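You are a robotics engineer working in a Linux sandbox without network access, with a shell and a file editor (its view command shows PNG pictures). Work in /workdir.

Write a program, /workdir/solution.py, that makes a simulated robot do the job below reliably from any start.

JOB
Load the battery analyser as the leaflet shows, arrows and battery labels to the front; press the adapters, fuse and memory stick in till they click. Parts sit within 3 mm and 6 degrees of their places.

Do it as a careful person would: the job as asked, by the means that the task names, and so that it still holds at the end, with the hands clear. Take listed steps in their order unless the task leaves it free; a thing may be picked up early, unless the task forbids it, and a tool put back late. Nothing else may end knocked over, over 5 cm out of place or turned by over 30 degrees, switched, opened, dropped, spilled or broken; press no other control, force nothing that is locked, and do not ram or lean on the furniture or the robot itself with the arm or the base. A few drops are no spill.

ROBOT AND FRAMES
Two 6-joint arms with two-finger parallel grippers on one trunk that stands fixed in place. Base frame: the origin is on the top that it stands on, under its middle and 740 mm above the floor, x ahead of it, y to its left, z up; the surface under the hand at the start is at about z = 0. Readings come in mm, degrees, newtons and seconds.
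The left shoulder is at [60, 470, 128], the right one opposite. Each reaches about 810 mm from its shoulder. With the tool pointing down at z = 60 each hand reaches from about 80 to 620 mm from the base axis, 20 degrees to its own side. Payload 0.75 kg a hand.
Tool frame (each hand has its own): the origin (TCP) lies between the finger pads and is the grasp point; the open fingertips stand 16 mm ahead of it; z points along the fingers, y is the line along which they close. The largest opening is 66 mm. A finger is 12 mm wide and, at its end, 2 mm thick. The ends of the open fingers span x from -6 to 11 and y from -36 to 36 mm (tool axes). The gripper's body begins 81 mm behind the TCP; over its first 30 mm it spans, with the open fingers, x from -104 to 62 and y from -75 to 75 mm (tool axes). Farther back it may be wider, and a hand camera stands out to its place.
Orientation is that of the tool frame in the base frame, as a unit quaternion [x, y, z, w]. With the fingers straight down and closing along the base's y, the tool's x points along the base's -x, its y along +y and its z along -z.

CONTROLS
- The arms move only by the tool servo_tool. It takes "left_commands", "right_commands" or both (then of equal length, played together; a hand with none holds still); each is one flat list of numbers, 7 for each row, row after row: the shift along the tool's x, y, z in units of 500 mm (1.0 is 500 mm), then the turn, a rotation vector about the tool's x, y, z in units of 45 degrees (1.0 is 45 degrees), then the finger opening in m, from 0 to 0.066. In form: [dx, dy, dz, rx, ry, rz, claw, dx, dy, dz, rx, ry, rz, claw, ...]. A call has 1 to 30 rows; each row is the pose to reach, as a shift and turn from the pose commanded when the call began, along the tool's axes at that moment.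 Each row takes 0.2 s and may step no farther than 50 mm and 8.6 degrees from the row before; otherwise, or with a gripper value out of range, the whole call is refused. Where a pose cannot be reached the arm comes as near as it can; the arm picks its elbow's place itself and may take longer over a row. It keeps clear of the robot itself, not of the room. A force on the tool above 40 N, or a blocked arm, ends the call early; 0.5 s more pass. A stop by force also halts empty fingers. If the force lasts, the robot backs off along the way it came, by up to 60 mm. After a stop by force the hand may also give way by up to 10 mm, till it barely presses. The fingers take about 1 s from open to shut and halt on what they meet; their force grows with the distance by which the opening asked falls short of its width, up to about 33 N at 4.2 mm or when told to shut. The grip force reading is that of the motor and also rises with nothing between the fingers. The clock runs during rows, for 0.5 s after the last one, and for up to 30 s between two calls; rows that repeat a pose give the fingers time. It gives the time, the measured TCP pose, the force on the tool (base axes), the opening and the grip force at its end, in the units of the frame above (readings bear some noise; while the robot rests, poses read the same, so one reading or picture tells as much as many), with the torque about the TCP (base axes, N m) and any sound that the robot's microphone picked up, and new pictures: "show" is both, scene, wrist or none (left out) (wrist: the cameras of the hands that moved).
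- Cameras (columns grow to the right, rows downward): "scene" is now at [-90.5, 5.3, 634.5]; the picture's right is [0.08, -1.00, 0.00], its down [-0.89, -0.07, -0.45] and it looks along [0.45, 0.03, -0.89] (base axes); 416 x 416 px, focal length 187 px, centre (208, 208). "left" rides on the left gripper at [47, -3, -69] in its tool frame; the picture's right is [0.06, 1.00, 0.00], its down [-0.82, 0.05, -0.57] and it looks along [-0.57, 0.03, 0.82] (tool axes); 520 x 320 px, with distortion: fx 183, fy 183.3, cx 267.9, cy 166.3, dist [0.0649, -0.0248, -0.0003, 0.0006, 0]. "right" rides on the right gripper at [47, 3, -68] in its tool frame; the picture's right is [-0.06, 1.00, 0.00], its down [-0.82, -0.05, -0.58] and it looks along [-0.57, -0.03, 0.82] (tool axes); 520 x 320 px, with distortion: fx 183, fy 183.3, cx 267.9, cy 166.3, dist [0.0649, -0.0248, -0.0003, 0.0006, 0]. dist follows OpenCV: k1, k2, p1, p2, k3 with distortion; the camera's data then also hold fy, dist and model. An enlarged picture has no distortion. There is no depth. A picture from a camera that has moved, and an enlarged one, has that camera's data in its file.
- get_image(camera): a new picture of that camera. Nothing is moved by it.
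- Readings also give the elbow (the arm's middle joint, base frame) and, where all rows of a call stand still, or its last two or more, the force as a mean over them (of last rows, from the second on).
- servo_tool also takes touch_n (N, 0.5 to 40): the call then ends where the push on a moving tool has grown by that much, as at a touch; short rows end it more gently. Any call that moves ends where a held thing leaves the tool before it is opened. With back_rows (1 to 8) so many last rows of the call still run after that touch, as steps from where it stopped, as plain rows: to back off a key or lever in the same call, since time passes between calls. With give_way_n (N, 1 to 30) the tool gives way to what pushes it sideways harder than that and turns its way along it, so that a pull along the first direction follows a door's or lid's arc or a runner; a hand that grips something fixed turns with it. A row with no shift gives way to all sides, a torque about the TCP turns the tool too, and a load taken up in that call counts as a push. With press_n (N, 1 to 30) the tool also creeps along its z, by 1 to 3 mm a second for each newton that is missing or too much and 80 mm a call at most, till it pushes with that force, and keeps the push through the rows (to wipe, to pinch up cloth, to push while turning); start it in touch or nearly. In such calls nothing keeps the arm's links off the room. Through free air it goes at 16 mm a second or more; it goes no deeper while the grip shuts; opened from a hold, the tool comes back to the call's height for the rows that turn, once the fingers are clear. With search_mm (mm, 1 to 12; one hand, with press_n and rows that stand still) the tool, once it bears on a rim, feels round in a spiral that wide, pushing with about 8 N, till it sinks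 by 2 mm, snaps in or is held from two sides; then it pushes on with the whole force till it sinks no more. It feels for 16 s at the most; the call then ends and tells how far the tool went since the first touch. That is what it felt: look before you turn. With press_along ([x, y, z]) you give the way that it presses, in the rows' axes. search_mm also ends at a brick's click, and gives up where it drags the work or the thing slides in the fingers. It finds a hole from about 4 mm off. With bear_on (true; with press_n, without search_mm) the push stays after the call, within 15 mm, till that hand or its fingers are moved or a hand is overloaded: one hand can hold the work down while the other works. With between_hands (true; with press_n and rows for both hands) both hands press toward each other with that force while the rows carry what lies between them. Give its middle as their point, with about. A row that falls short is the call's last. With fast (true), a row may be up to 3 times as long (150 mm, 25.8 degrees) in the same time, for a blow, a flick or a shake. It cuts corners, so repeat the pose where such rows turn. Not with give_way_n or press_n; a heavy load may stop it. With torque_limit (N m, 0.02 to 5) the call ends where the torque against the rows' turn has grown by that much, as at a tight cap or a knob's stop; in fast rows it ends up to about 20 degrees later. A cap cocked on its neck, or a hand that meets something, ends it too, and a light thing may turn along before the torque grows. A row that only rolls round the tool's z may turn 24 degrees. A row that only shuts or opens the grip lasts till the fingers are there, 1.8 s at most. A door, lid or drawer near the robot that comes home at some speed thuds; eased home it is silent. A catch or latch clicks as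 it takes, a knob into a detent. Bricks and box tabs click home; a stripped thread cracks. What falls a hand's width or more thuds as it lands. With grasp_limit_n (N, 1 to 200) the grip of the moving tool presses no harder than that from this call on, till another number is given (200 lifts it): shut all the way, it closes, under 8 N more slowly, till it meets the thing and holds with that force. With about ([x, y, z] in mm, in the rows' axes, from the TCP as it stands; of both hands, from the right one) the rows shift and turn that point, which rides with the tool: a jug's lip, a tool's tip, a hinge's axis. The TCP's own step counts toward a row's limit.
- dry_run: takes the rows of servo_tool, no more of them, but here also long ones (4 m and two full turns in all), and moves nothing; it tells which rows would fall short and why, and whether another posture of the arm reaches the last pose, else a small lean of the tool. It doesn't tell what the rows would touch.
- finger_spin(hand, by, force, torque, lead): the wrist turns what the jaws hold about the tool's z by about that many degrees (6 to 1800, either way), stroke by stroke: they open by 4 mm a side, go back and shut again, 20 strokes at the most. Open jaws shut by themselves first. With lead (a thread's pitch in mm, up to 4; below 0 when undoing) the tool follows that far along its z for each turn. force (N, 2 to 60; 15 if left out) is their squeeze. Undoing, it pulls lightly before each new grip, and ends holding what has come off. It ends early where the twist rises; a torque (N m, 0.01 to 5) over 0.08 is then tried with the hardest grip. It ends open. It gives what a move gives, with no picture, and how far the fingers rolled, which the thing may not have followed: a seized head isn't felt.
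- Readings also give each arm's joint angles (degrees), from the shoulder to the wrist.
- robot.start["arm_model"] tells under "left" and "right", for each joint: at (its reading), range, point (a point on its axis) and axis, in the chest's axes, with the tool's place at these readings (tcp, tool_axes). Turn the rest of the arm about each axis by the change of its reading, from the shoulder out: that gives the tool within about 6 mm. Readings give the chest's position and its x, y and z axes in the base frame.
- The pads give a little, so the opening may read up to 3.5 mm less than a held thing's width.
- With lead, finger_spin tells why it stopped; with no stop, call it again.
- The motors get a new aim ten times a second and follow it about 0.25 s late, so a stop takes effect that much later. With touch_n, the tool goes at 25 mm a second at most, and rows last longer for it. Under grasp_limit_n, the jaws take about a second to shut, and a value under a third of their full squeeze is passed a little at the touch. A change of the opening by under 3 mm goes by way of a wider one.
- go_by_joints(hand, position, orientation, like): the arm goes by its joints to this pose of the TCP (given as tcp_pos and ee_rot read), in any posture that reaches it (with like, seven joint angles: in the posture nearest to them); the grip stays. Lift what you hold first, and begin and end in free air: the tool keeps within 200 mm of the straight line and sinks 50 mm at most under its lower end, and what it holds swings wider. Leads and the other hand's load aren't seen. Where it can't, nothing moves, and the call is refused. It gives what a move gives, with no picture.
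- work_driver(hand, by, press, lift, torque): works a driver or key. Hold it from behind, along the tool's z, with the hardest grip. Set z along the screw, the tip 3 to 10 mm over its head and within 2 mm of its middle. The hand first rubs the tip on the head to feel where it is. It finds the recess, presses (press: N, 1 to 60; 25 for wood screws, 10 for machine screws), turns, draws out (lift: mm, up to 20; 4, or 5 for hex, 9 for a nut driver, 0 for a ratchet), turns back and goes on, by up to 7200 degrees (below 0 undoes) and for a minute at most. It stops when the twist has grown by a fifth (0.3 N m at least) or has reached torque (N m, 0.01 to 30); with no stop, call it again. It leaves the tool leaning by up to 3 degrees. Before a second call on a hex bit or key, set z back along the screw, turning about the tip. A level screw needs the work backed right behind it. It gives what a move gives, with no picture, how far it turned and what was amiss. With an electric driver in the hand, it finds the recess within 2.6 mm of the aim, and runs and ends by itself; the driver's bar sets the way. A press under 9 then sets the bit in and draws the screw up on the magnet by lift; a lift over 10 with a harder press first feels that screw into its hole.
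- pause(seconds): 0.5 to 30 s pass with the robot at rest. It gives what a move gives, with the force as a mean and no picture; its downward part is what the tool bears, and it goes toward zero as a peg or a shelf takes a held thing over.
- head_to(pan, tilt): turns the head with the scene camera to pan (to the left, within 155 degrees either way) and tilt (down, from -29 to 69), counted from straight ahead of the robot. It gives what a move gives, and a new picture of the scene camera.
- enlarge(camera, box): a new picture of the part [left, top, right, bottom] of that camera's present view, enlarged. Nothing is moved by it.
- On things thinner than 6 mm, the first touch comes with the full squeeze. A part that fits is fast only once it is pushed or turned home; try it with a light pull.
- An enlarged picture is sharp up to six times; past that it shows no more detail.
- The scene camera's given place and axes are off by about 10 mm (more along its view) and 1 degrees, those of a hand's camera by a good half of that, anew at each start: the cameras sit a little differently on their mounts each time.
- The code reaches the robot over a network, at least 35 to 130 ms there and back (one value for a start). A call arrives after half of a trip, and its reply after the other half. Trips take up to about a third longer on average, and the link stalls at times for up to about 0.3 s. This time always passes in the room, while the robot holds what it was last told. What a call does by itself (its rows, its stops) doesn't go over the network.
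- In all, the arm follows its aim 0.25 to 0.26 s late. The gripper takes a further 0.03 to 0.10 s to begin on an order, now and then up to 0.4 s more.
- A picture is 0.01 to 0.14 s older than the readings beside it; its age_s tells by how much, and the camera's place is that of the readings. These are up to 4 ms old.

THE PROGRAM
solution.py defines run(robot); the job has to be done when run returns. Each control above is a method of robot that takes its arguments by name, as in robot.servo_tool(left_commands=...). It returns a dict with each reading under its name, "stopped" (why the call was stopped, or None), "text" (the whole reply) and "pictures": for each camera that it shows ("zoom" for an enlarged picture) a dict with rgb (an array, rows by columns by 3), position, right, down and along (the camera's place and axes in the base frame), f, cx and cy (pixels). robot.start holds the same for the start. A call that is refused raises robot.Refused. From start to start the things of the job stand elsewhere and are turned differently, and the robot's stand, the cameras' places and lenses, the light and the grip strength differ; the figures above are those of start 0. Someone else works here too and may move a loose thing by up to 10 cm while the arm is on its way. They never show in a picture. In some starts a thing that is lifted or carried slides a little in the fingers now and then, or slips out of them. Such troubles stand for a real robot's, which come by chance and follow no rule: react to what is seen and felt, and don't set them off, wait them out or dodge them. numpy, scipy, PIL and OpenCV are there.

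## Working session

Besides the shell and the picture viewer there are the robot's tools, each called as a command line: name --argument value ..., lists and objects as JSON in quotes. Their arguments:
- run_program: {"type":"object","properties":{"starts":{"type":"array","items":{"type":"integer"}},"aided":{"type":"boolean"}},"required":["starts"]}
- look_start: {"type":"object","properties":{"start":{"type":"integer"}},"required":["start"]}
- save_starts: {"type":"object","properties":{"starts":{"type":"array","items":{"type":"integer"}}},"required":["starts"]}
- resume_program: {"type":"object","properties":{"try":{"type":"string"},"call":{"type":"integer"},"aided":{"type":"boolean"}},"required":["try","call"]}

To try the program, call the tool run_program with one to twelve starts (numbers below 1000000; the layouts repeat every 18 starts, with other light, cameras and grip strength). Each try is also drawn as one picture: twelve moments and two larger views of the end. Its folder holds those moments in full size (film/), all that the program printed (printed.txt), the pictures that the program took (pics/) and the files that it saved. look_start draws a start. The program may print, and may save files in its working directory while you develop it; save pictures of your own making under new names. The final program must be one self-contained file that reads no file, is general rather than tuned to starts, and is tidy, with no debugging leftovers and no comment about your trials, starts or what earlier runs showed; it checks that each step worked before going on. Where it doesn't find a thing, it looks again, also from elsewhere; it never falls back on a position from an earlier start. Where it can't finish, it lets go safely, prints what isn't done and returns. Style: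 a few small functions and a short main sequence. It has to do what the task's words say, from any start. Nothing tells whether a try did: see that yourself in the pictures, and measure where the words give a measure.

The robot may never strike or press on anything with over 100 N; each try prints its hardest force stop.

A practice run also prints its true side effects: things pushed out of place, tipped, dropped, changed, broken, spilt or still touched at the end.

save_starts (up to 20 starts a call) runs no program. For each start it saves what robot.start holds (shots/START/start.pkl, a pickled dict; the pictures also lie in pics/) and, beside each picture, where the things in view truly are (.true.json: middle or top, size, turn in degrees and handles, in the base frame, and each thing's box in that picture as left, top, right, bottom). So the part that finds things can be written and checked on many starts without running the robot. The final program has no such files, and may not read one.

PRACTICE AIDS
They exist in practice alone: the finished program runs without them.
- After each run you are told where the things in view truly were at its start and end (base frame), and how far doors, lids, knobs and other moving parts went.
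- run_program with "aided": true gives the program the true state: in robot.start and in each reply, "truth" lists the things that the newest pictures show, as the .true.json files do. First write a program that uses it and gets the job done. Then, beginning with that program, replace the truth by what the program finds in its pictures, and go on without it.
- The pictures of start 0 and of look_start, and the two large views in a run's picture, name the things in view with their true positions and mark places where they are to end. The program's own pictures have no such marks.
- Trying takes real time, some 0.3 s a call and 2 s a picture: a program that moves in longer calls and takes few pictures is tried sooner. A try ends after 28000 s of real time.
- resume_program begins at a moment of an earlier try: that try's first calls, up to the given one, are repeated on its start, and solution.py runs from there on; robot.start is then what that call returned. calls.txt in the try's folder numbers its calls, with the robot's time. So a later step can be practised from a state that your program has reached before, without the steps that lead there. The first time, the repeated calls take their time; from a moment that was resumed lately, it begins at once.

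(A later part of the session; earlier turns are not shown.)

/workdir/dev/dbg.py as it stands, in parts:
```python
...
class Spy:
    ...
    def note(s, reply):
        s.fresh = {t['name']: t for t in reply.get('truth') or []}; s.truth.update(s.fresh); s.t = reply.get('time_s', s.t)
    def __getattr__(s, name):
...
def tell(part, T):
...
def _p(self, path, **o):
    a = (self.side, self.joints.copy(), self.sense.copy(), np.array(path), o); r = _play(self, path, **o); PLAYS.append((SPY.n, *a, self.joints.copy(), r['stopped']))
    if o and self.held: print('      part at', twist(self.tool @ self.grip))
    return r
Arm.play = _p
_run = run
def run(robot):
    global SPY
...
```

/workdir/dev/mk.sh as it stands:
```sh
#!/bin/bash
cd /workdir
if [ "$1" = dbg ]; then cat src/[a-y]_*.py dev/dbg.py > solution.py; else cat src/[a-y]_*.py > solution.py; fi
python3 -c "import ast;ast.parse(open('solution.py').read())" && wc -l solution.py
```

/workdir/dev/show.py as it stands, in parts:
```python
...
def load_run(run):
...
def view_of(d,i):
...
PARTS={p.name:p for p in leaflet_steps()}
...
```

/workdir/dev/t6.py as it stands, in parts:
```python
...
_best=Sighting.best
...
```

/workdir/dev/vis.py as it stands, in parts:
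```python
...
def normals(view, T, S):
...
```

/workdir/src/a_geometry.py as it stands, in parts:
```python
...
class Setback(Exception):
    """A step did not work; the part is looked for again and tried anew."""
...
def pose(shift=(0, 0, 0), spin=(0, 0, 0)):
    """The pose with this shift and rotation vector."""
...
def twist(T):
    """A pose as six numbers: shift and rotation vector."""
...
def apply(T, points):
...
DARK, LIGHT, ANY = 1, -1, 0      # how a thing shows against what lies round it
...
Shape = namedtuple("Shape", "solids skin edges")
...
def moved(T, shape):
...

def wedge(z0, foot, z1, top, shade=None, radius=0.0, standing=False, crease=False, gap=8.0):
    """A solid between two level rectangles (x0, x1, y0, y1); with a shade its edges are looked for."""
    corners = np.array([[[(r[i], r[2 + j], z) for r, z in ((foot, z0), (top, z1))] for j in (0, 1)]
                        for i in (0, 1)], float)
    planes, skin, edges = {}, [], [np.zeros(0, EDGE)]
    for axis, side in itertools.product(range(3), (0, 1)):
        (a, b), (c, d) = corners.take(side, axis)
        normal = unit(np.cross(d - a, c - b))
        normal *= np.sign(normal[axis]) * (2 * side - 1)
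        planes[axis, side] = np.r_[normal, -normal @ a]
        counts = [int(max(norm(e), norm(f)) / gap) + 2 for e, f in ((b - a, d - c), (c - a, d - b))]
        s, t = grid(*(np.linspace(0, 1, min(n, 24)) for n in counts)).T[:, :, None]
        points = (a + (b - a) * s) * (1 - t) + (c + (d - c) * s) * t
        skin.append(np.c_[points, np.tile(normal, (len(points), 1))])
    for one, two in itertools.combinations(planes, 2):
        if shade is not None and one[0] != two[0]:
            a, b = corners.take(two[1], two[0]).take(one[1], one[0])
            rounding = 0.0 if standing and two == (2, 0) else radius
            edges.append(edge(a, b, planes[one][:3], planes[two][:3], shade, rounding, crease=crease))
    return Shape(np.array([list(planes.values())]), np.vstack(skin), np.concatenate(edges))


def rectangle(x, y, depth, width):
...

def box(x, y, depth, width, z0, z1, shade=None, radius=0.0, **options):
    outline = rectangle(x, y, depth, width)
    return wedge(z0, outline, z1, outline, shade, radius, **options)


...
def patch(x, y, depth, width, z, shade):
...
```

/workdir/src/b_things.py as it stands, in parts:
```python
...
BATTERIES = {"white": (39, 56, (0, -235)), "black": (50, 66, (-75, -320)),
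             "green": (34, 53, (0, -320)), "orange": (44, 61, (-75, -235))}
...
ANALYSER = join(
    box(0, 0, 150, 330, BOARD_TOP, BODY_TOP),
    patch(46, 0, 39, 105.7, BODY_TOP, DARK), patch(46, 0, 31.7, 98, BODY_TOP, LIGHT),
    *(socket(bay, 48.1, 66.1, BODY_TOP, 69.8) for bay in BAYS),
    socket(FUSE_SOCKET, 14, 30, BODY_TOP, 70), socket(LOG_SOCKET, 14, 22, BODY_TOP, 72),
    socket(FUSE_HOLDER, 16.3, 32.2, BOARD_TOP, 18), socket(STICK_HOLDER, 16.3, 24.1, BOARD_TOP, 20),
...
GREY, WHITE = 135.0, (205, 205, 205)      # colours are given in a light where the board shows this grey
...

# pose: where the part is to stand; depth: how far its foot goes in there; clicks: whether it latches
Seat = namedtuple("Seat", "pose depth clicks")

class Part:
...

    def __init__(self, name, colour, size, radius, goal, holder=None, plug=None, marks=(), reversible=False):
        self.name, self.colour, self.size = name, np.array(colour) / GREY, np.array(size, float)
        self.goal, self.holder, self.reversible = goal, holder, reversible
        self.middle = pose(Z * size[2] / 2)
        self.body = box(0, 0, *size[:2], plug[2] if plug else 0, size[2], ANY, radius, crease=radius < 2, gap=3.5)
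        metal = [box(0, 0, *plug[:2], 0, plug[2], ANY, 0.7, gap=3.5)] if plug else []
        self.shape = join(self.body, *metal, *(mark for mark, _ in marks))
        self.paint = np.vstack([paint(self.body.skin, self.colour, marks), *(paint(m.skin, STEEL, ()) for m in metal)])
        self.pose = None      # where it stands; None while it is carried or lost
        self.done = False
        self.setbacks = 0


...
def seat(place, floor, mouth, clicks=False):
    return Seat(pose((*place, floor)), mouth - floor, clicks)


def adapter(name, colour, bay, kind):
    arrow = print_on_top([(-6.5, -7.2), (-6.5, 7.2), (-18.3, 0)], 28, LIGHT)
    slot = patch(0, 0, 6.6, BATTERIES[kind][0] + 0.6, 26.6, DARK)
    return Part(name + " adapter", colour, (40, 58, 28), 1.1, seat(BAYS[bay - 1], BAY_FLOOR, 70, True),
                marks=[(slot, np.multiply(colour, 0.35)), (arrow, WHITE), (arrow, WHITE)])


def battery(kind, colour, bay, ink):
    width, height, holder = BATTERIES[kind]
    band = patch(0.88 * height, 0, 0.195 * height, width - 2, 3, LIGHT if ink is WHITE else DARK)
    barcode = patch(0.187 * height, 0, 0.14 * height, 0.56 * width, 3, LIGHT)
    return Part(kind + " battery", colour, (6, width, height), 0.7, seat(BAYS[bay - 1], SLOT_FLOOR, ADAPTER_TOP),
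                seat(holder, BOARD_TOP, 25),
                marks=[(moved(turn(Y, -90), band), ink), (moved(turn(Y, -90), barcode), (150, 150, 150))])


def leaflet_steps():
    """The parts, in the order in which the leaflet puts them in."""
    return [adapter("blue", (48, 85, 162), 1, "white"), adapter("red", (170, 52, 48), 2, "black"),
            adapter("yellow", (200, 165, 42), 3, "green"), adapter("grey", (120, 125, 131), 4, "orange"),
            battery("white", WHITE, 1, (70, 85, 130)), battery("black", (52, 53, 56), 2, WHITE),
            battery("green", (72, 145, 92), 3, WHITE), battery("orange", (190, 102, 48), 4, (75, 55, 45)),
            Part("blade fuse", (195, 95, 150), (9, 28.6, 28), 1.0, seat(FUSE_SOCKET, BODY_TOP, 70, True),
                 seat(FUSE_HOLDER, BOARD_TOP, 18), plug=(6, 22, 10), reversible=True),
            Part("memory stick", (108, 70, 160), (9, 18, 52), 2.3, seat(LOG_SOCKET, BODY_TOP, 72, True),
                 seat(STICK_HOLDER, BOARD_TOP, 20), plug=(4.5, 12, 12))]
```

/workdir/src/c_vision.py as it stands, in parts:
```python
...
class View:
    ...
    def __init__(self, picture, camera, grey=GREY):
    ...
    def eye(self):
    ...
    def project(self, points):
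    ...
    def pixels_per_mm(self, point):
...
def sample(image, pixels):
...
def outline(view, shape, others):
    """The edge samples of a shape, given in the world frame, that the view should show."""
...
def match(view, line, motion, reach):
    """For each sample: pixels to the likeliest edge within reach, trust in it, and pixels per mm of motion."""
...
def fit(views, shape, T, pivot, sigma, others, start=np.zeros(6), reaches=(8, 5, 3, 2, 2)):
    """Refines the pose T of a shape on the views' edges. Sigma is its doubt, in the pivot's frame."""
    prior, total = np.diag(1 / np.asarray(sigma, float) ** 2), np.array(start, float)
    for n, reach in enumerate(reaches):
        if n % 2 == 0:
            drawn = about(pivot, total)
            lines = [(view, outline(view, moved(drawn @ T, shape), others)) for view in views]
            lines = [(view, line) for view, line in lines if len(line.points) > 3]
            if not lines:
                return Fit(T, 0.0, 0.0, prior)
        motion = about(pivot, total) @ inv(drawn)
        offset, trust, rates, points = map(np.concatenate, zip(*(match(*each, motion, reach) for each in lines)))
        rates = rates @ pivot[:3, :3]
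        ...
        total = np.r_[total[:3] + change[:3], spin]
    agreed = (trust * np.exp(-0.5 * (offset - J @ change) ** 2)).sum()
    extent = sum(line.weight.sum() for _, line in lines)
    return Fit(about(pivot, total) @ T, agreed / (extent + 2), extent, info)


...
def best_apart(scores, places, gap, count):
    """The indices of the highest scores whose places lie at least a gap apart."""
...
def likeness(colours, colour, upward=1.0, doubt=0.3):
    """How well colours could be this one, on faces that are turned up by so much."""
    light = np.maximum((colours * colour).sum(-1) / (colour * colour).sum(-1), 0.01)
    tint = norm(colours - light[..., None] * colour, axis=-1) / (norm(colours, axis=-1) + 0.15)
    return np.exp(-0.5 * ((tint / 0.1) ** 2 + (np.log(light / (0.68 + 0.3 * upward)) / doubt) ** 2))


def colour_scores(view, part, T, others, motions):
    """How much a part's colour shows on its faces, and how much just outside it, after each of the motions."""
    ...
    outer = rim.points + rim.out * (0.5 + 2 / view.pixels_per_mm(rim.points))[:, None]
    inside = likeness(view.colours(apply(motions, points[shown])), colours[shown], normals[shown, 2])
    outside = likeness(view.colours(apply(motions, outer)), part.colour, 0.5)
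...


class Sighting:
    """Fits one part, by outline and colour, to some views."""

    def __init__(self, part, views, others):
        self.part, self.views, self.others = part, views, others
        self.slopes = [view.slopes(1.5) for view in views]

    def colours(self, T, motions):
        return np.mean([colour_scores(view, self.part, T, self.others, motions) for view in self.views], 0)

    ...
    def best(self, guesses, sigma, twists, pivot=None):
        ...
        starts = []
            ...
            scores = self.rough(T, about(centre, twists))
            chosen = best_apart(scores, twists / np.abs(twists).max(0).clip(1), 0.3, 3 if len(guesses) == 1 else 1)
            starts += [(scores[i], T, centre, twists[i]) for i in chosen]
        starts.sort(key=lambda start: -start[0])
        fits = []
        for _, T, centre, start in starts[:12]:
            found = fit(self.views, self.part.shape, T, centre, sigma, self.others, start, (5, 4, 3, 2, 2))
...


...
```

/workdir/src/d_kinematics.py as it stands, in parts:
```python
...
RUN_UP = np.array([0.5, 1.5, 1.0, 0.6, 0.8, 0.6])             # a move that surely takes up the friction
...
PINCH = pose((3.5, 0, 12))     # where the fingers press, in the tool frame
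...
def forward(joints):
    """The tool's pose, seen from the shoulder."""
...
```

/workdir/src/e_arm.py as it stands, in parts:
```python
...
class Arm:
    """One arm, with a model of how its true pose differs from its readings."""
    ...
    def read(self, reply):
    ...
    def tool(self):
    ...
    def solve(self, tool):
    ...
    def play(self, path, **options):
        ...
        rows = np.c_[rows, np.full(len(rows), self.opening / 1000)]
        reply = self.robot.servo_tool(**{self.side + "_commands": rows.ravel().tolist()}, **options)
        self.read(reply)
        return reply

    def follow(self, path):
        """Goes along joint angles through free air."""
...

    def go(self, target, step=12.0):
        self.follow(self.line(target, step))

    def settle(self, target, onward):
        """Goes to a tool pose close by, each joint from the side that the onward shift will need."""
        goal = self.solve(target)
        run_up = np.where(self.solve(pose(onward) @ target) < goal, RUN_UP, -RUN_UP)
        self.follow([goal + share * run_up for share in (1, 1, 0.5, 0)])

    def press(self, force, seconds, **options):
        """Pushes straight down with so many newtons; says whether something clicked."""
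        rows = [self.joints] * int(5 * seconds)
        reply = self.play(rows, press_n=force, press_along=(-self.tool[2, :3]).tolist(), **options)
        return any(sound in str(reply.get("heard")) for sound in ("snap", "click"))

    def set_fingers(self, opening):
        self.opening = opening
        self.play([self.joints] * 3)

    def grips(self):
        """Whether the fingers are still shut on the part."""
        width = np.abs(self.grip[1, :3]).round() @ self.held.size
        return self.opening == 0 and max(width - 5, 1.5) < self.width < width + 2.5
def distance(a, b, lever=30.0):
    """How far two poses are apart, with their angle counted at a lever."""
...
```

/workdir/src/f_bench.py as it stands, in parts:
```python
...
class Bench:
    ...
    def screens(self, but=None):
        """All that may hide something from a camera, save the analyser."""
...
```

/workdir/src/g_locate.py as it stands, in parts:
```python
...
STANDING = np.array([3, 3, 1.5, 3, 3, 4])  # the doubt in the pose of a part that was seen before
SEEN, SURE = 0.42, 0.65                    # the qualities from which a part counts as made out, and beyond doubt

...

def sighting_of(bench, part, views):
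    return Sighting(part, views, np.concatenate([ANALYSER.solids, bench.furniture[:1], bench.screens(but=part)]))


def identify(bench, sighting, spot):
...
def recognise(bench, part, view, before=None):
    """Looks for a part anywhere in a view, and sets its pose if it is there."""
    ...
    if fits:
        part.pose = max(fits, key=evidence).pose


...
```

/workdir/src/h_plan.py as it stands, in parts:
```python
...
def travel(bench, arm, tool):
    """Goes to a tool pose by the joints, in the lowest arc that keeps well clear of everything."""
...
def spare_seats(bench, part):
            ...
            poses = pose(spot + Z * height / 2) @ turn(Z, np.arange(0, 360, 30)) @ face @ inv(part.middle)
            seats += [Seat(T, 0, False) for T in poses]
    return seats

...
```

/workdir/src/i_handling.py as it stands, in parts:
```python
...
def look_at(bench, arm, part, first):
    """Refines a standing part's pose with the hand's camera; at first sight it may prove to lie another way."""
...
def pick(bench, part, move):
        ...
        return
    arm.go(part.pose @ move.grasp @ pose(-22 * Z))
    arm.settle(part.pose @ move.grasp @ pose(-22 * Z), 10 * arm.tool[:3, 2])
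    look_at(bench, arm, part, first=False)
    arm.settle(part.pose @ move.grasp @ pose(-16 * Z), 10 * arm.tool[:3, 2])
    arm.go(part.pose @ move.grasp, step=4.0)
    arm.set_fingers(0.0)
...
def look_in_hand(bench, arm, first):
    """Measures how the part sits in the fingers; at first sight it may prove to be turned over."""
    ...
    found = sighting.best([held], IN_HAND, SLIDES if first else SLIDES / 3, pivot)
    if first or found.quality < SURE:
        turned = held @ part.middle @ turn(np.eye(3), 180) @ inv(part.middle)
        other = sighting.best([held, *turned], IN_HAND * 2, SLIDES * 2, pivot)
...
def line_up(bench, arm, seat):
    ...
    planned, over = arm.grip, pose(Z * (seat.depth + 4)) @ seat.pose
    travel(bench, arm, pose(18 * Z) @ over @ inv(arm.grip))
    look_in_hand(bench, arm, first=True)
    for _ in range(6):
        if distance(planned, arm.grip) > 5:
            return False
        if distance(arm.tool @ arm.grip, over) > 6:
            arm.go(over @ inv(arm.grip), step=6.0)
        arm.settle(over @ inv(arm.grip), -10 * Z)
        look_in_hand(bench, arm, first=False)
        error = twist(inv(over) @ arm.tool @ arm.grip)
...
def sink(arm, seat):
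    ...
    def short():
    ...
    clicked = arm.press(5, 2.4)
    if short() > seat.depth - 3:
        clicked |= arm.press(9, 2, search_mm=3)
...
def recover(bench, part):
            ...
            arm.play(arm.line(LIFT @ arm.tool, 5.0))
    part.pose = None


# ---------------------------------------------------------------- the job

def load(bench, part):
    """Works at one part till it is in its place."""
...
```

```bash
cd /workdir && cat > dev/t11.py <<'EOF'
exec(open('/workdir/dev/show.py').read().split("if __name__")[0])
d=load_run(sys.argv[1]); ims=[]
def rect(v,T,p,face,res=7):
    w,h=p.size[1],p.size[2]
    yy,zz=np.meshgrid(np.arange(w/2+4,-w/2-4,-1/res),np.arange(h+4,-4,-1/res))
    P=np.stack([np.full_like(yy,-3),yy,zz],-1)
    im=sample(v.image,v.project(apply(T,P))).clip(0,255).astype('uint8')
    return np.pad(im,((0,540-im.shape[0]),(0,420-im.shape[1]),(0,0)))
for n,name in [(235,'white battery'),(39,'black battery'),(39,'green battery'),(39,'orange battery')]:
    f=[f for f in d['fits'] if f['n']==n and f['part']==name][0]
    ims.append(rect(view_of(d,f['views'][-1]),f['pose'],PARTS[name],0))
cv2.imwrite('view/a.png',np.hstack(ims)[...,::-1])
EOF
python3 dev/t11.py 013
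```

```text
(no output)
```

View /workdir/view/a.png

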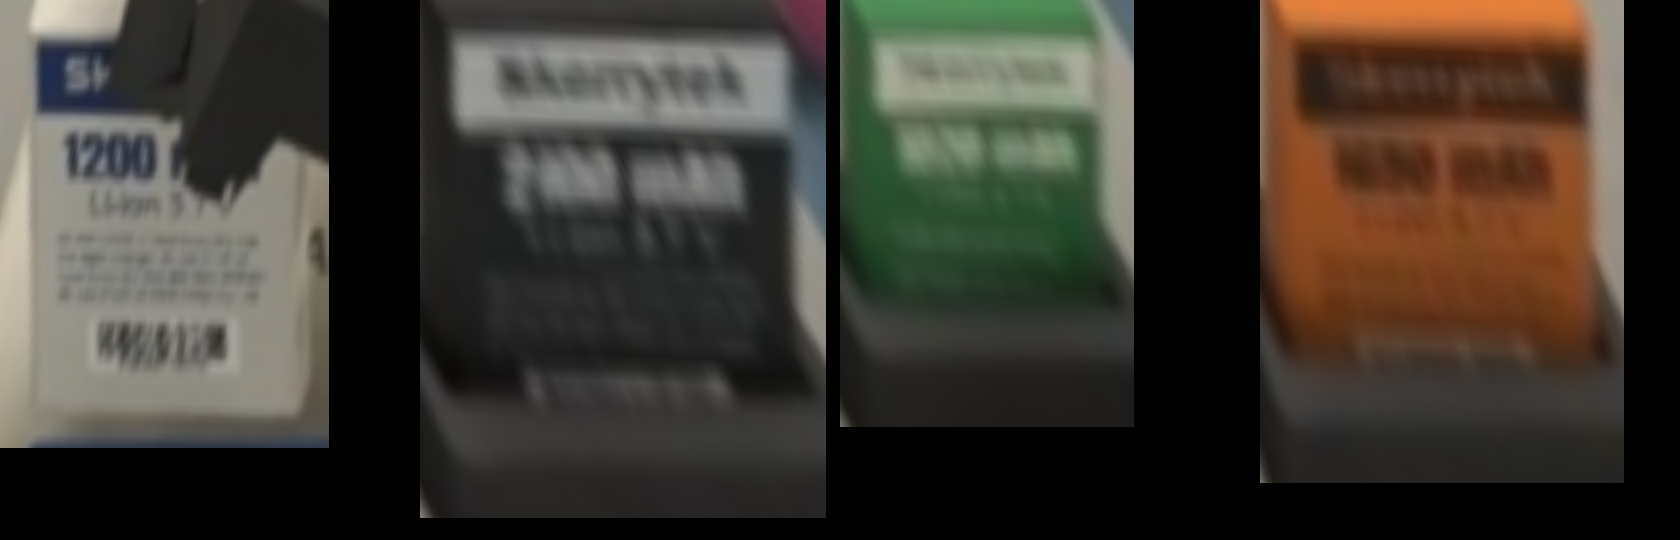

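```bash
cd /workdir && cat > dev/t12.py <<'EOF'
exec(open('/workdir/dev/show.py').read().split("if __name__")[0])
d=load_run(sys.argv[1]); lo,hi=map(int,sys.argv[2:4])
for n,side,j0,s0,path,o,j1,st in d['plays']:
    if lo<=n<=hi:
        s1=np.sign(path[-3]-path[0])*-1 if len(path)==5 else 0
        print(n,side[0],len(path),'sense0',s0.astype(int),'move',(path[-1]-j0).round(2),'err',(j1-path[-1]).round(2),'mm',(forward(j1)-forward(path[-1]))[:3,3].round(1),list(o.values())[:1])
EOF
python3 dev/t12.py 013 50 75;python3 dev/t12.py 013 154 212
```

```text
50 l 7 sense0 [-1  1  1  1 -1  1] move [-0.   -3.38 -2.85 -0.07  6.23  0.13] err [-0.11  0.3  -0.2   0.05  0.27  0.08] mm [-0.4 -0.4 -1.1] []
51 l 22 sense0 [-1 -1 -1  1  1  1] move [ -18.53    5.01  -17.17   -1.06   11.73 -123.37] err [ 0.18 -0.24  0.17 -0.09 -0.22 -0.28] mm [0.8 0.6 0.9] []
56 l 5 sense0 [-1  1 -1 -1  1 -1] move [ 0.01  0.69  2.67 -0.27 -3.8   0.52] err [-0.13  0.1  -0.33 -0.12  0.35  0.01] mm [-0.9 -1.1  0.9] []
57 l 5 sense0 [-1  1  1 -1 -1  1] move [ 0.13 -0.1   0.33  0.12 -0.35 -0.01] err [ 0.1  -0.07 -0.05 -0.05 -0.1   0.04] mm [ 0.8 -0.2  0.8] []
62 l 5 sense0 [ 1  1  1  1 -1 -1] move [-0.17 -0.25  0.52  0.15 -0.53 -0.16] err [-0.01 -0.06  0.27  0.15 -0.12 -0.13] mm [-0.1  1.  -0.9] []
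67 l 5 sense0 [ 1  1  1  1 -1 -1] move [ 0.02 -0.09 -0.03 -0.22 -0.19 -0.  ] err [-0.1   0.1  -0.06  0.03  0.01 -0.02] mm [-0.4 -0.6 -0.4] []
72 l 12 sense0 [ 1  1  1  1 -1 -1] move [0. 0. 0. 0. 0. 0.] err [-0.01  0.4   0.85  0.16 -1.34 -0.12] mm [ 0.3  0.2 -7.1] [5]
73 l 10 sense0 [ 1  1  1  1 -1 -1] move [0. 0. 0. 0. 0. 0.] err [-0.    0.2   0.99 -0.1  -1.79 -0.02] mm [ 0.1 -0.9 -6.2] [20]
74 l 5 sense0 [ 1  1  1  1 -1 -1] move [0. 0. 0. 0. 0. 0.] err [-0.03  0.22 -0.37  0.04  0.51  0.05] mm [-0.  -0.1  0.2] [1]
75 l 3 sense0 [ 1  1  1  1 -1 -1] move [0. 0. 0. 0. 0. 0.] err [ 0.29  0.15 -0.07 -0.04  0.61  0.23] mm [ 0.7  2.7 -0.8] []
154 l 7 sense0 [-1  1  1 -1 -1  1] move [ 0.   -4.12 -2.85  1.1   6.69 -2.24] err [ 0.01  0.17 -0.05  0.09  0.23  0.19] mm [-0.6  0.4 -0.7] []
155 l 22 sense0 [-1 -1 -1  1  1 -1] move [-52.42  32.71 -59.63   8.4    7.18 -89.01] err [ 0.14 -0.09 -0.39  0.49  0.29 -0.25] mm [3.  0.8 2.9] []
160 l 5 sense0 [-1  1 -1  1  1 -1] move [ 0.36 -0.12  3.89 -1.51 -3.97  1.63] err [ 0.    0.15  0.12 -0.04 -0.11  0.12] mm [-0.1  0.1 -2.1] []
161 l 5 sense0 [ 1 -1  1 -1 -1  1] move [-0.   -0.15 -0.12  0.04  0.11 -0.12] err [ 0.14 -0.26  0.23 -0.28 -0.33  0.31] mm [ 0.6 -0.1  1.5] []
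166 l 5 sense0 [ 1  1  1 -1 -1  1] move [-0.15  0.34 -0.35  0.29  0.47 -0.4 ] err [-0.1   0.25  0.16 -0.03  0.21 -0.1 ] mm [-1.7  0.9 -3.6] []
171 l 5 sense0 [ 1  1  1 -1 -1  1] move [ 0.16 -0.21 -0.23 -0.15 -0.13  0.3 ] err [ 0.04 -0.21 -0.21  0.06 -0.11 -0.02] mm [ 1.1 -0.9  3.4] []
176 l 5 sense0 [ 1  1  1 -1 -1  1] move [-0.08  0.17  0.26  0.08  0.01 -0.13] err [ 0.04 -0.01 -0.22  0.04  0.29 -0.03] mm [0.4 0.3 1.2] []
181 l 12 sense0 [ 1  1  1 -1 -1  1] move [0. 0. 0. 0. 0. 0.] err [ 0.    0.19  1.54 -0.2  -1.75  0.24] mm [-0.6  0.4 -9.6] [5]
182 l 10 sense0 [ 1  1  1 -1 -1  1] move [0. 0. 0. 0. 0. 0.] err [ 0.   -0.48  2.2  -0.22 -2.69  0.47] mm [-0.3  0.1 -6.2] [20]
183 l 5 sense0 [ 1  1  1 -1 -1  1] move [0. 0. 0. 0. 0. 0.] err [ 0.04  0.53 -1.09 -0.04  1.27 -0.05] mm [ 0.1 -0.2  0.3] [1]
184 l 3 sense0 [ 1  1  1 -1 -1  1] move [0. 0. 0. 0. 0. 0.] err [ 0.    0.42 -0.06  0.28  0.05 -0.32] mm [ 0.7  0.6 -3.9] []
185 l 7 sense0 [ 1  1  1 -1 -1  1] move [ 0.7  -4.01 -1.52  0.17  5.57 -0.15] err [-0.    0.23 -0.36  0.1   0.02 -0.2 ] mm [ 0.9 -1.1 -0.1] []
188 l 20 sense0 [ 1 -1 -1  1  1 -1] move [  0.85 -29.35  54.86   4.37   2.29 -62.01] err [ 0.06 -0.42  0.13  0.09 -0.04  0.26] mm [0.4 0.5 1.5] []
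191 l 4 sense0 [ 1  1  1  1  1 -1] move [-0.15  0.47  4.52 -0.94 -6.44  1.58] err [ 0.06  0.1  -0.02 -0.01  0.07  0.21] mm [ 0.1  0.3 -0.3] []
192 l 5 sense0 [-1  1  1 -1 -1  1] move [-0.06 -0.1   0.02  0.01 -0.07 -0.21] err [ 0.12  0.   -0.01 -0.09 -0.08  0.21] mm [ 0.4 -0.2 -0. ] []
195 l 5 sense0 [-1  1  1 -1 -1  1] move [ 0.01  0.81  0.54 -0.28 -0.76  0.28] err [ 0.03  0.09 -0.17  0.07  0.13 -0.31] mm [ 0.6 -0.3  0.2] []
196 l 6 sense0 [-1  1  1 -1 -1  1] move [-0.28  1.41  2.04 -0.29 -3.51  0.45] err [-0.07 -0.05  0.11  0.18 -0.16 -0.11] mm [ 0.2  0.2 -0.3] []
197 l 3 sense0 [-1  1  1 -1 -1  1] move [0. 0. 0. 0. 0. 0.] err [-0.    0.11  0.08 -0.23 -0.1   0.5 ] mm [-0.8  0.  -0.8] []
198 l 7 sense0 [-1  1  1 -1 -1  1] move [-0.   -4.43 -2.81  0.32  7.2  -0.74] err [ 0.04  0.18 -0.   -0.13  0.24 -0.22] mm [-0.7  0.8 -0.6] []
199 l 25 sense0 [-1 -1 -1  1  1 -1] move [  -3.5    32.22  -71.66   -2.69    6.1  -102.58] err [-0.1   0.11 -0.75  0.25  0.47 -0.23] mm [ 0.  -0.7  3. ] []
200 l 7 sense0 [-1  1 -1 -1  1 -1] move [ -0.64  16.22 -14.39  -0.81   0.81 -21.44] err [-0.04 -0.3   0.36 -0.09 -0.2   0.  ] mm [-0.8  0.1  1.2] []
205 l 4 sense0 [-1  1 -1 -1  1 -1] move [-0.37  1.73 -0.28  1.22 -0.49  0.13] err [ 0.08 -0.05 -0.03 -0.02 -0.16  0.31] mm [ 1.  -0.3  0.9] []
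206 l 5 sense0 [-1  1 -1  1 -1  1] move [-0.08  0.05  0.03  0.02  0.16 -0.31] err [-0.11  0.85 -0.37  0.35  0.22 -0.25] mm [-0.1  0.  -7.2] []
211 l 12 sense0 [ 1 -1  1 -1 -1  1] move [0. 0. 0. 0. 0. 0.] err [ 0.02 -1.39  3.04 -0.09 -2.62  0.38] mm [ 0.1  0.2 -1.2] [5]
212 l 10 sense0 [ 1 -1  1 -1 -1  1] move [0. 0. 0. 0. 0. 0.] err [ 0.13 -1.83  4.94 -0.7  -4.74  0.69] mm [-0.3 -0.3 -6. ] [20]
```

```bash
cd /workdir && cat > dev/t13.py <<'EOF'
exec(open('/workdir/dev/show.py').read().split("if __name__")[0])
d=load_run(sys.argv[1]); lo,hi=map(int,sys.argv[2:4]); name=sys.argv[4]
for n,(c,kw,r) in enumerate(d['log'],1):
    if lo<=n<=hi:
        t=[t for t in r.get('truth') or [] if name in t['name']]
        print(n,c,r.get('time_s'),[(x['centre'],x['yaw'],x['tilt'],x['foot_top_z']) for x in t])
print([t for t in d['log'][lo][2]['truth'] if 'analyser'==t['name'][-8:]])
EOF
python3 dev/t13.py 013 246 255 white; python3 dev/t12.py 013 230 255
```

```text
246 enlarge None [([294.0, 114.0, 123.0], -91.0, 0, [95.0, 151.0])]
247 servo_tool 372.7 [([295.0, 114.0, 120.0], -91.0, 1, [92.0, 148.0])]
248 get_image None [([295.0, 114.0, 120.0], -91.0, 1, [92.0, 148.0])]
249 enlarge None [([295.0, 114.0, 121.0], -91.0, 1, [92.0, 149.0])]
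250 get_image None [([295.0, 114.0, 121.0], -91.0, 1, [92.0, 149.0])]
251 enlarge None [([295.0, 114.0, 121.0], -91.0, 1, [92.0, 149.0])]
252 servo_tool 378.5 [([295.0, 113.0, 114.0], -91.0, 0, [86.0, 142.0])]
253 servo_tool 381.1 [([296.0, 113.0, 114.0], -91.0, 1, [86.0, 142.0])]
254 servo_tool 383.1 [([295.0, 113.0, 128.0], -91.0, 1, [100.0, 157.0])]
255 servo_tool 384.2 [([294.0, 115.0, 144.0], -90.0, 0, [116.0, 172.0])]
[{'name': 'battery analyser', 'centre': [317.0, 0.0, 40.0], 'size': [330.0, 150.0, 63.0], 'yaw': -90.0, 'tilt': 0, 'foot_top_z': [8.0, 71.0]}]
230 r 7 sense0 [ 1  1  1  1 -1 -1] move [ 0.   -4.02 -3.19 -3.3   6.14  5.02] err [-0.12 -0.1   0.07  0.04  0.37 -0.07] mm [-1.1 -0.8  0.2] []
231 r 24 sense0 [ 1 -1 -1 -1  1  1] move [ 36.22  46.32 -84.42 -19.27  22.59  52.17] err [-0.32  0.18 -1.31 -0.18  0.57  0.02] mm [ 4.3 -0.2  5.8] []
236 r 6 sense0 [ 1  1 -1 -1  1  1] move [-0.09 -0.5   5.48  1.15 -3.85 -0.26] err [ 0.02  0.36  0.55 -0.15 -0.43 -0.14] mm [ 0.3 -0.2 -7. ] []
237 r 5 sense0 [-1 -1  1  1 -1 -1] move [-0.02 -0.36 -0.55  0.15  0.43  0.14] err [-0.06  0.59 -0.63  0.35  0.58  0.59] mm [-0.5  0.4 -2.7] []
242 r 5 sense0 [ 1 -1  1  1 -1 -1] move [ 0.08 -0.96  1.38 -0.33 -1.14 -0.47] err [ 0.13 -0.6   0.79 -0.13 -0.69 -0.2 ] mm [-0.9  0.   2.1] []
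247 r 5 sense0 [ 1 -1  1  1 -1 -1] move [-0.04  0.84 -1.36 -0.22  1.18  0.64] err [-0.04  0.69 -1.15 -0.02  0.9   0.06] mm [ 0.6  0.4 -1.1] []
252 r 12 sense0 [ 1 -1  1  1 -1 -1] move [0. 0. 0. 0. 0. 0.] err [-0.07 -1.75  4.66  0.38 -4.07 -1.04] mm [ 0.1 -1.  -6. ] [5]
253 r 10 sense0 [ 1 -1  1  1 -1 -1] move [0. 0. 0. 0. 0. 0.] err [-0.05 -0.83  1.78  0.24 -1.69 -0.39] mm [ 0.2 -0.3 -0.4] [9]
254 r 7 sense0 [ 1 -1  1  1 -1 -1] move [ 0.    0.66 -7.89 -0.6   7.07  1.6 ] err [ 0.13  1.51  0.64 -0.21 -0.46  0.09] mm [ -0.2   1.  -20. ] []
255 r 2 sense0 [ 1  1 -1 -1  1  1] move [-0.25  0.1  -2.83  0.7   2.29 -0.47] err [ 0.26 -0.01 -0.07 -0.26 -0.05 -0.08] mm [-1.7  1.   0.5] []
```

```bash
cd /workdir && python3 - <<'EOF'
def sub(p,a,b,n=1):
    s=open(p).read(); assert s.count(a)>=1,(p,a); open(p,'w').write(s.replace(a,b) if n==0 else s.replace(a,b,n))
p='src/c_vision.py'
sub(p,'''    """How well colours could be this one, on faces that are turned up by so much."""
    light = np.maximum((colours * colour).sum(-1) / (colour * colour).sum(-1), 0.01)
    tint = norm(colours - light[..., None] * colour, axis=-1) / (norm(colours, axis=-1) + 0.15)
    return np.exp(-0.5 * ((tint / 0.1) ** 2 + (np.log(light / (0.68 + 0.3 * upward)) / doubt) ** 2))
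''','''    """How well colours could be this one, with some sheen, on faces that are turned up by so much."""
    hue = colour - colour.mean(-1, keepdims=True)
    strength = (colours * hue).sum(-1) / ((hue * hue).sum(-1) + 1e-6)
    sheen = np.clip(colours.mean(-1) - strength * colour.mean(-1), 0, np.clip(norm(hue, axis=-1) - 0.1, 0, 0.15))
    colours = colours - sheen[..., None]
    light = np.maximum((colours * colour).sum(-1) / (colour * colour).sum(-1), 0.01)
    tint = norm(colours - light[..., None] * colour, axis=-1) / (norm(colours, axis=-1) + 0.15)
    gain = np.log(light / (0.64 + 0.3 * upward))
    return np.exp(-0.5 * ((tint / 0.1) ** 2 + (gain / np.where(gain < 0, doubt, 0.33)) ** 2))
''')
sub(p,'def colour_scores(view, part, T, others, motions):','def colour_scores(view, part, T, others, motions, shade):')
sub(p,'colours[shown], normals[shown, 2])','colours[shown], normals[shown, 2], shade)')
sub(p,'''    def __init__(self, part, views, others):
        self.part, self.views, self.others = part, views, others
''','''    def __init__(self, part, views, others, shade=0.33):
        self.part, self.views, self.others, self.shade = part, views, others, shade
''')
sub(p,'colour_scores(view, self.part, T, self.others, motions) for','colour_scores(view, self.part, T, self.others, motions, self.shade) for')
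sub(p,'''            chosen = best_apart(scores, twists / np.abs(twists).max(0).clip(1), 0.3, 3 if len(guesses) == 1 else 1)
            starts += [(scores[i], T, centre, twists[i]) for i in chosen]
''','''            chosen = best_apart(scores, twists / np.abs(twists).max(0).clip(1), 0.3, 3 if len(guesses) == 1 else 1)
            starts += [(scores[i], T, centre, twists[i]) for i in chosen]
        if len(guesses) == 1 and len(twists) > 1:
            starts.append((0, T, centre, np.zeros(6)))
''')
sub(p,'''    agreed = (trust * np.exp(-0.5 * (offset - J @ change) ** 2)).sum()
''','''    slack = np.maximum(0.45 * norm(rates, axis=1), 1)
    agreed = (trust * np.exp(-0.5 * ((offset - J @ change) / slack) ** 2)).sum()
''')
p='src/g_locate.py'
sub(p,'''def sighting_of(bench, part, views):
    return Sighting(part, views, np.concatenate([ANALYSER.solids, bench.furniture[:1], bench.screens(but=part)]))
''','''def sighting_of(bench, part, views):
    others = np.concatenate([ANALYSER.solids, bench.furniture[:1], bench.screens(but=part)])
    return Sighting(part, views, others, shade=0.75 if views[0].eye[2] < 400 else 0.33)
''')
p='src/a_geometry.py'
sub(p,'radius=0.0, standing=False, crease=False, gap=8.0):','radius=0.0, corner=None, standing=False, crease=False, gap=8.0):')
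sub(p,'''            rounding = 0.0 if standing and two == (2, 0) else radius
''','''            rounding = 0.0 if standing and two == (2, 0) else corner if corner and two[0] < 2 else radius
''')
EOF
cat > dev/t14.py <<'EOF'
exec(open('/workdir/dev/show.py').read().split("if __name__")[0])
# mean offsets (mm, outward) of each model edge, from wrist views
from collections import defaultdict
acc=defaultdict(list)
for run in sys.argv[2:]:
  for path in glob.glob(f'/workdir/runs/{run}*/data.pkl'):
    d=pickle.load(open(path,'rb')); seen=set()
    for f in d['fits']:
        p=PARTS[f['part']]
        if sys.argv[1] not in p.name or (f['n'],p.name) in seen or f['quality']<.4 or f['truth'] is None: continue
        seen.add((f['n'],p.name))
        if norm((f['pose']@p.middle)[:3,3]-f['truth'][0][:3,3])>3.5: continue
        for i in f['views']:
            v=view_of(d,i)
            if v.pixels_per_mm(f['pose'][:3,3])<1.4: continue
            T=fit([v],p.shape,f['pose'],f['pose'],[.7,.7,.7,.5,.5,.5],f['others'],reaches=(3,2,2)).pose
            e=p.shape.edges
            keys=np.c_[e['face'],e['other'],e['printed'],(e['point']*e['other']).sum(1),(e['point']*e['face']).sum(1)].round(1)
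            for k in np.unique(keys,axis=0):
                sh=Shape(p.shape.solids,p.shape.skin,e[(keys==k).all(1)])
                line=outline(v,moved(T,sh),f['others'])
                if len(line.points)<3 or line.weight.sum()<1: continue
                off,tr,rates,_=match(v,line,pose(),4)
                mm=np.median(off/norm(rates,axis=1)); sil=(line.shade!=0).any() or True
                key=(p.name.split()[-1] if 'adapter' in p.name else p.name,tuple(k[:3]),tuple(k[3:6]),int(k[6]),k[7] if not('adapter' in p.name and k[6] and abs(k[4])==1) else 0)
                acc[key].append((mm,tr.sum()/line.weight.sum(),line.weight.sum()))
for k,a in sorted(acc.items()):
    a=np.array(a)
    if len(a)>=4: print(k[0],np.array(k[1]),np.array(k[2]),'P' if k[3] else ' ',k[4],'n',len(a),'off',np.percentile(a[:,0],[20,50,80]),'trust %.2f w %.1f'%(a[:,1].mean(),a[:,2].mean()))
EOF
python3 dev/t14.py adapter 013; python3 dev/t6.py 0 1 2 3 4 5 6 7 8 2>&1 | tail -12; cat dev/t6.py
```

```text
adapter [-1.  0.  0.] [ 0. -1. -0.]   29.0 n 18 off [-0.57 -0.19  0.29] trust 0.94 w 5.2
adapter [-1.  0.  0.] [ 0.  0. -1.]   0.0 n 14 off [-0.    0.01  0.24] trust 1.00 w 23.1
adapter [-1.  0.  0.] [-0. -0.  1.]   28.0 n 45 off [-0.04 -0.    0.04] trust 0.98 w 19.3
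adapter [-1.  0.  0.] [-0.  1.  0.]   29.0 n 27 off [-0.64 -0.41 -0.12] trust 0.97 w 6.9
adapter [ 0. -1. -0.] [ 0.  0. -1.]   0.0 n 14 off [-0.04 -0.03  0.04] trust 1.00 w 14.2
adapter [ 0. -1. -0.] [-0. -0.  1.]   28.0 n 41 off [-0.1   0.02  0.09] trust 0.98 w 14.0
adapter [0. 0. 1.] [-1.  0.  0.] P 3.3 n 31 off [-0.5  -0.38 -0.26] trust 0.96 w 18.9
adapter [0. 0. 1.] [-0.5 -0.9  0. ] P 9.5 n 30 off [-0.01  0.    0.04] trust 1.00 w 12.0
adapter [0. 0. 1.] [-0.5  0.9  0. ] P 9.5 n 30 off [-0.03  0.    0.02] trust 1.00 w 12.0
adapter [0. 0. 1.] [ 0. -1.  0.] P 0 n 36 off [-0.35 -0.03  0.11] trust 0.95 w 3.9
adapter [0. 0. 1.] [ 0.  1. -0.] P 0 n 30 off [-0.08  0.01  0.16] trust 0.92 w 4.4
adapter [0. 0. 1.] [1. 0. 0.] P -6.5 n 30 off [-0.45 -0.43 -0.35] trust 1.00 w 12.0
adapter [0. 0. 1.] [1. 0. 0.] P 3.3 n 31 off [-0.3  -0.14 -0.01] trust 0.93 w 18.9
adapter [-0.  1.  0.] [ 0.  0. -1.]   0.0 n 22 off [-0.01  0.01  0.03] trust 1.00 w 14.2
adapter [-0.  1.  0.] [-0. -0.  1.]   28.0 n 31 off [-0.17 -0.02  0.01] trust 0.96 w 11.3
adapter [ 1. -0. -0.] [ 0. -1. -0.]   29.0 n 11 off [-0.74 -0.66 -0.43] trust 0.88 w 5.8
adapter [ 1. -0. -0.] [-0. -0.  1.]   28.0 n 37 off [-0.03  0.    0.05] trust 0.99 w 23.3
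adapter [ 1. -0. -0.] [-0.  1.  0.]   29.0 n 18 off [-0.51 -0.45 -0.34] trust 0.98 w 7.9
Traceback (most recent call last):
  File "/workdir/dev/t6.py", line 8, in <module>
    D=load_survey(run); v=D['view']; b=B(D); v.balance(ANALYSER.solids)
  File "<string>", line 2, in load_survey
FileNotFoundError: [Errno 2] No such file or directory: '0/survey.pkl'
exec(open('/workdir/dev/lib.py').read()); exec(open('/workdir/dev/surv.py').read())
class B(Bench):
    def __init__(s,D):
        s.parts=leaflet_steps(); s.arms=[]; s.base=D['base']; s.furniture=np.concatenate([D['furniture'][:1],moved(pose(s.base),STAND).solids])
_best=Sighting.best
ims=[]
for run in sys.argv[1:]:
    D=load_survey(run); v=D['view']; b=B(D); v.balance(ANALYSER.solids)
    for p in [b.parts[i] for i in (4,5,6,7,9,0,1,2,3,8)]:
        t=time.time(); Q=[]
        def best(s,*a,**k):
            f=_best(s,*a,**k); Q.append((round(f.quality,2),round(evidence(f)),*s.colours(f.pose,pose()[None])[:,0].round(2))); return f
        Sighting.best=best
        if p.holder and not p.reversible: f=Sighting(p,[v],np.concatenate([ANALYSER.solids,b.things()])).best([p.holder.pose],np.array([2,2,1,2,2,3]),np.zeros((1,6)))
        else: f=recognise(b,p,v)
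        if f is None: print(run,p.name,'NONE'); continue
        p.pose=f.pose; T=truth_pose(D,p); e=(f.pose@p.middle-T@p.middle)[:3,3]; tilt=np.degrees(np.arccos(f.pose[2,2])); yaw=np.degrees(np.arctan2(*(inv(T)@f.pose)[1::-1,1]))-90
        yaw=(yaw+180)%360-180; tt=D['truth'][p.name]['tilt']
        bad=norm(e)>8 or abs(tilt-tt)>8 or (abs(yaw)>8 and not(p.reversible and abs(yaw)>172)) or f.quality<.55
        if bad or p.reversible or 'grey' in p.name: print(run[-7:],p.name,'e',e.round(),'tilt %.0f/%d yaw %.0f'%(tilt,tt,yaw),np.array(Q[::-2][::-1]).tolist(),'%.1fs'%(time.time()-t),'BAD'*int(bad))
        if bad: ims.append(cv2.resize(crop(draw(v,moved(f.pose,p.shape),ANALYSER.solids,3),v,(f.pose@p.middle)[:3,3],45,3),(300,300)))
if ims: mont(ims[:18],'view/a.png',6)
```

```bash
cd /workdir && cat > dev/ed.py <<'EOF'
def sub(p,a,b,n=1):
    p='/workdir/'+p if '/' in p else __import__('glob').glob(f'/workdir/src/{p}_*.py')[0]
    s=open(p).read(); assert s.count(a)>=1,(p,a); open(p,'w').write(s.replace(a,b) if n==0 else s.replace(a,b,n))
EOF
python3 - <<'EOF'
exec(open('dev/ed.py').read())
sub('b','[(-6.5, -7.2), (-6.5, 7.2), (-18.3, 0)]','[(-6.9, -7.0), (-6.9, 7.0), (-18.3, 0)]')
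sub('b','patch(0, 0, 6.6, BATTERIES[kind][0] + 0.6, 26.6, DARK)','patch(0, 0, 6.2, BATTERIES[kind][0] + 0.5, 26.4, DARK)')
sub('b','(40, 58, 28), 1.1, seat','(40, 58, 28), (1.1, 2.3), seat')
sub('b','size[2], ANY, radius, crease=radius < 2, gap=3.5)','size[2], ANY, *radii, crease=radii[0] < 2, gap=3.5)')
sub('b','size, radius, goal,','size, radii, goal,')
sub('b','(6, width, height), 0.7, seat','(6, width, height), (0.7, 0.7), seat')
sub('b','(9, 28.6, 28), 1.0, seat','(9, 28.6, 28), (1.0, 1.0), seat')
sub('b','(9, 18, 52), 2.3, seat','(9, 18, 52), (2.3, 2.3), seat')
sub('b','''    barcode = patch(0.187 * height, 0, 0.14 * height, 0.56 * width, 3, LIGHT)
''','''    margin, shade = (1.2, DARK) if colour is WHITE else (0, LIGHT)
    barcode = patch(0.187 * height, 0, 0.14 * height - 2 * margin, 0.56 * width - 2 * margin, 3, shade)
''')
sub('a','''def box(x, y, depth, width, z0, z1, shade=None, radius=0.0, **options):
    outline = rectangle(x, y, depth, width)
    return wedge(z0, outline, z1, outline, shade, radius, **options)''','''def box(x, y, depth, width, z0, z1, *looks, **options):
    outline = rectangle(x, y, depth, width)
    return wedge(z0, outline, z1, outline, *looks, **options)''')
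sub('dev/t6.py',"""        else: f=recognise(b,p,v)
        if f is None:""","""        else:
            recognise(b,p,v); f=None if p.pose is None else _best(sighting_of(b,p,[v]),[p.pose],np.full(6,.01),np.zeros((1,6)))
        if f is None:""")
# the arm
sub('e','''    def go(self, target, step=12.0):
        self.follow(self.line(target, step))

    def settle(self, target, onward):
        """Goes to a tool pose close by, each joint from the side that the onward shift will need."""
        goal = self.solve(target)
        run_up = np.where(self.solve(pose(onward) @ target) < goal, RUN_UP, -RUN_UP)
        self.follow([goal + share * run_up for share in (1, 1, 0.5, 0)])
''','''    def go(self, target, step=12.0):
        """Goes straight to a tool pose, and once more if the arm stays far behind."""
        for _ in range(2):
            self.follow(self.line(target, step))
            if distance(self.tool, target) < 8:
                break

    def settle(self, target, onward, point=PINCH, within=0.6):
        """Lines up a point of the tool for a move onward: each joint comes from the side that this move needs."""
        if distance(self.tool, target) > 6:
            self.go(target, step=6.0)
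        goal = self.solve(target)
        turning = self.solve(pose(10 * onward) @ target) - goal
        run_up = np.where(turning + 0.05 * self.sense < 0, RUN_UP, -RUN_UP)
        scatter = 0
        for _ in range(6):
            self.follow([goal + scatter + share * run_up for share in (1, 1, 0.5, 0)])
            error = ((self.tool - target) @ point)[:3, 3]
            if norm(np.cross(error, onward)) < within and abs(error @ onward) < 4 * within:
                break
            scatter = np.clip((self.joints - goal) / 2, -0.12, 0.12)
''')
sub('i','''    arm.go(part.pose @ move.grasp @ pose(-22 * Z))
    arm.settle(part.pose @ move.grasp @ pose(-22 * Z), 10 * arm.tool[:3, 2])
    look_at(bench, arm, part, first=False)
    arm.settle(part.pose @ move.grasp @ pose(-16 * Z), 10 * arm.tool[:3, 2])
''','''    arm.settle(part.pose @ move.grasp @ pose(-22 * Z), arm.tool[:3, 2], within=2.0)
    look_at(bench, arm, part, first=False)
    arm.settle(part.pose @ move.grasp @ pose(-17 * Z), arm.tool[:3, 2], within=1.0)
''')
sub('i','''    travel(bench, arm, pose(18 * Z) @ over @ inv(arm.grip))
    look_in_hand(bench, arm, first=True)
    for _ in range(6):
        if distance(planned, arm.grip) > 5:
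            return False
        if distance(arm.tool @ arm.grip, over) > 6:
            arm.go(over @ inv(arm.grip), step=6.0)
        arm.settle(over @ inv(arm.grip), -10 * Z)
''','''    travel(bench, arm, pose(18 * Z) @ over @ inv(arm.grip))
    arm.settle(pose(14 * Z) @ over @ inv(arm.grip), -Z, arm.grip, within=3.0)
    look_in_hand(bench, arm, first=True)
    for _ in range(5):
        if distance(planned, arm.grip) > 6:
            return False
        arm.settle(over @ inv(arm.grip), -Z, arm.grip)
''')
sub('i','if short() > seat.depth - 3:','if short() > seat.depth - seat.lead:',0)
sub('i','''    if first or found.quality < SURE:
        turned''','''    if first and part.unsure or found.quality < SEEN:
        turned''')
sub('b','''# pose: where the part is to stand; depth: how far its foot goes in there; clicks: whether it latches
Seat = namedtuple("Seat", "pose depth clicks")''','''# pose: where the part is to stand; depth: how far its foot goes in there; clicks: whether it latches;
# lead: how deep it may yet stick in the mouth
Seat = namedtuple("Seat", "pose depth clicks lead", defaults=(0, False, 0))''')
sub('b','return Seat(pose((*place, floor)), mouth - floor, clicks)','return Seat(pose((*place, floor)), mouth - floor, clicks, 2.5 if clicks else 6)')
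sub('h','Seat(T, 0, False)','Seat(T)')
sub('b','''        self.done = False
''','''        self.unsure = False   # whether it may be turned over, having been lost
        self.done = False
''')
sub('i','''    part.pose = None


# ---------------------------------------------------------------- the job''','''    part.pose, part.unsure = None, True


# ---------------------------------------------------------------- the job''')
sub('g','SEEN, SURE = 0.42, 0.65 ','SEEN, SURE = 0.42, 0.68 ')
EOF
python3 dev/t6.py runs/011_start? 2>&1 | tail -32 | cut -c1-200
```

```text
_start0 grey adapter e [-2. -2.  4.] tilt 1/0 yaw -1 [[0.87, 48.0, 0.83, 0.31]] 3.1s 
_start0 blade fuse e [ 0.  1. -1.] tilt 91/90 yaw 180 [[0.65, 9.0, 0.73, 0.0]] 2.1s 
_start1 grey adapter e [-0. -0.  0.] tilt 12/13 yaw -1 [[0.89, 38.0, 0.94, 0.46]] 3.3s 
_start1 blade fuse e [-0.  0. -0.] tilt 1/0 yaw -1 [[0.71, 10.0, 0.61, 0.0]] 2.3s 
_start2 grey adapter e [ 1.  2. -4.] tilt 6/8 yaw 0 [[0.75, 47.0, 0.8, 0.46]] 3.3s 
_start2 blade fuse e [-0. -0.  0.] tilt 2/0 yaw -179 [[0.67, 12.0, 0.7, 0.0]] 2.3s 
_start3 grey adapter e [-2. -1.  2.] tilt 1/0 yaw -0 [[0.87, 44.0, 0.86, 0.6]] 5.5s 
_start3 blade fuse e [-0.  0. -0.] tilt 1/0 yaw -178 [[0.7, 11.0, 0.56, 0.0]] 2.4s 
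_start4 grey adapter e [-1.  2. -6.] tilt 7/13 yaw -0 [[0.7, 35.0, 0.82, 0.51]] 3.0s 
_start4 blade fuse e [-1.  1. -1.] tilt 89/90 yaw -1 [[0.71, 12.0, 0.74, 0.01]] 2.4s 
_start5 grey adapter e [-1. -2.  2.] tilt 1/0 yaw 0 [[0.95, 57.0, 0.88, 0.23]] 2.9s 
_start5 blade fuse e [0. 1. 0.] tilt 2/0 yaw -179 [[0.8, 10.0, 0.72, 0.0]] 2.1s 
_start6 yellow adapter e [ 6.  5. -7.] tilt 2/0 yaw 1 [[0.9, 40.0, 0.78, 0.0]] 3.6s BAD
_start6 grey adapter e [-2. -1.  1.] tilt 3/0 yaw 2 [[0.81, 35.0, 0.81, 0.32]] 2.9s 
_start6 blade fuse e [-0.  1. -0.] tilt 1/0 yaw -179 [[0.68, 8.0, 0.75, 0.0]] 2.3s 
_start7 grey adapter e [-1. -1.  2.] tilt 1/0 yaw 0 [[0.74, 45.0, 0.91, 0.83]] 2.8s 
_start7 blade fuse e [-0.  1.  0.] tilt 1/0 yaw -2 [[0.77, 14.0, 0.68, 0.0]] 2.1s 
_start8 grey adapter e [-1. -1.  2.] tilt 1/0 yaw 0 [[0.91, 50.0, 0.95, 0.57]] 2.8s 
_start8 blade fuse e [17. -6. -8.] tilt 90/0 yaw -89 [[0.6, 5.0, 0.73, 0.02]] 2.0s BAD
```

```bash
cd /workdir && python3 - <<'EOF'
exec(open('dev/ed.py').read())
sub('i','part.pose, part.unsure = None, True','part.pose = None')
sub('g','''        part.pose = max(fits, key=evidence).pose
''','''        part.pose, part.unsure = max(fits, key=evidence).pose, True
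''')
sub('b','# whether it may be turned over, having been lost','# whether it may be turned over, having lain loose')
sub('e','''        reply = self.robot.servo_tool(**{self.side + "_commands": rows.ravel().tolist()}, **options)
''','''        try:
            reply = self.robot.servo_tool(**{self.side + "_commands": rows.ravel().tolist()}, **options)
        except self.robot.Refused as refusal:
            raise Setback(f"a move was refused: {refusal}")
''')
sub('dev/dbg.py',"print('      part at', twist(self.tool @ self.grip))","print('      part at', tell(self.held, self.tool @ self.grip))")
sub('dev/dbg.py',"""        s.fresh = {t['name']: t for t in reply.get('truth') or []};""","""        s.fresh = {t['name']: t for t in reply.get('truth') or []};""")
sub('dev/dbg.py',"""_run = run
""","""_settle = Arm.settle
def _s(self, target, onward, point=PINCH, within=0.6):
    n = SPY.n; _settle(self, target, onward, point, within)
    if within < 0.7: print(f'   settle x{SPY.n - n}', ((self.tool - target) @ point)[:3, 3])
Arm.settle = _s
_run = run
""")
EOF
dev/mk.sh dbg
```

```text
1347 solution.py
```

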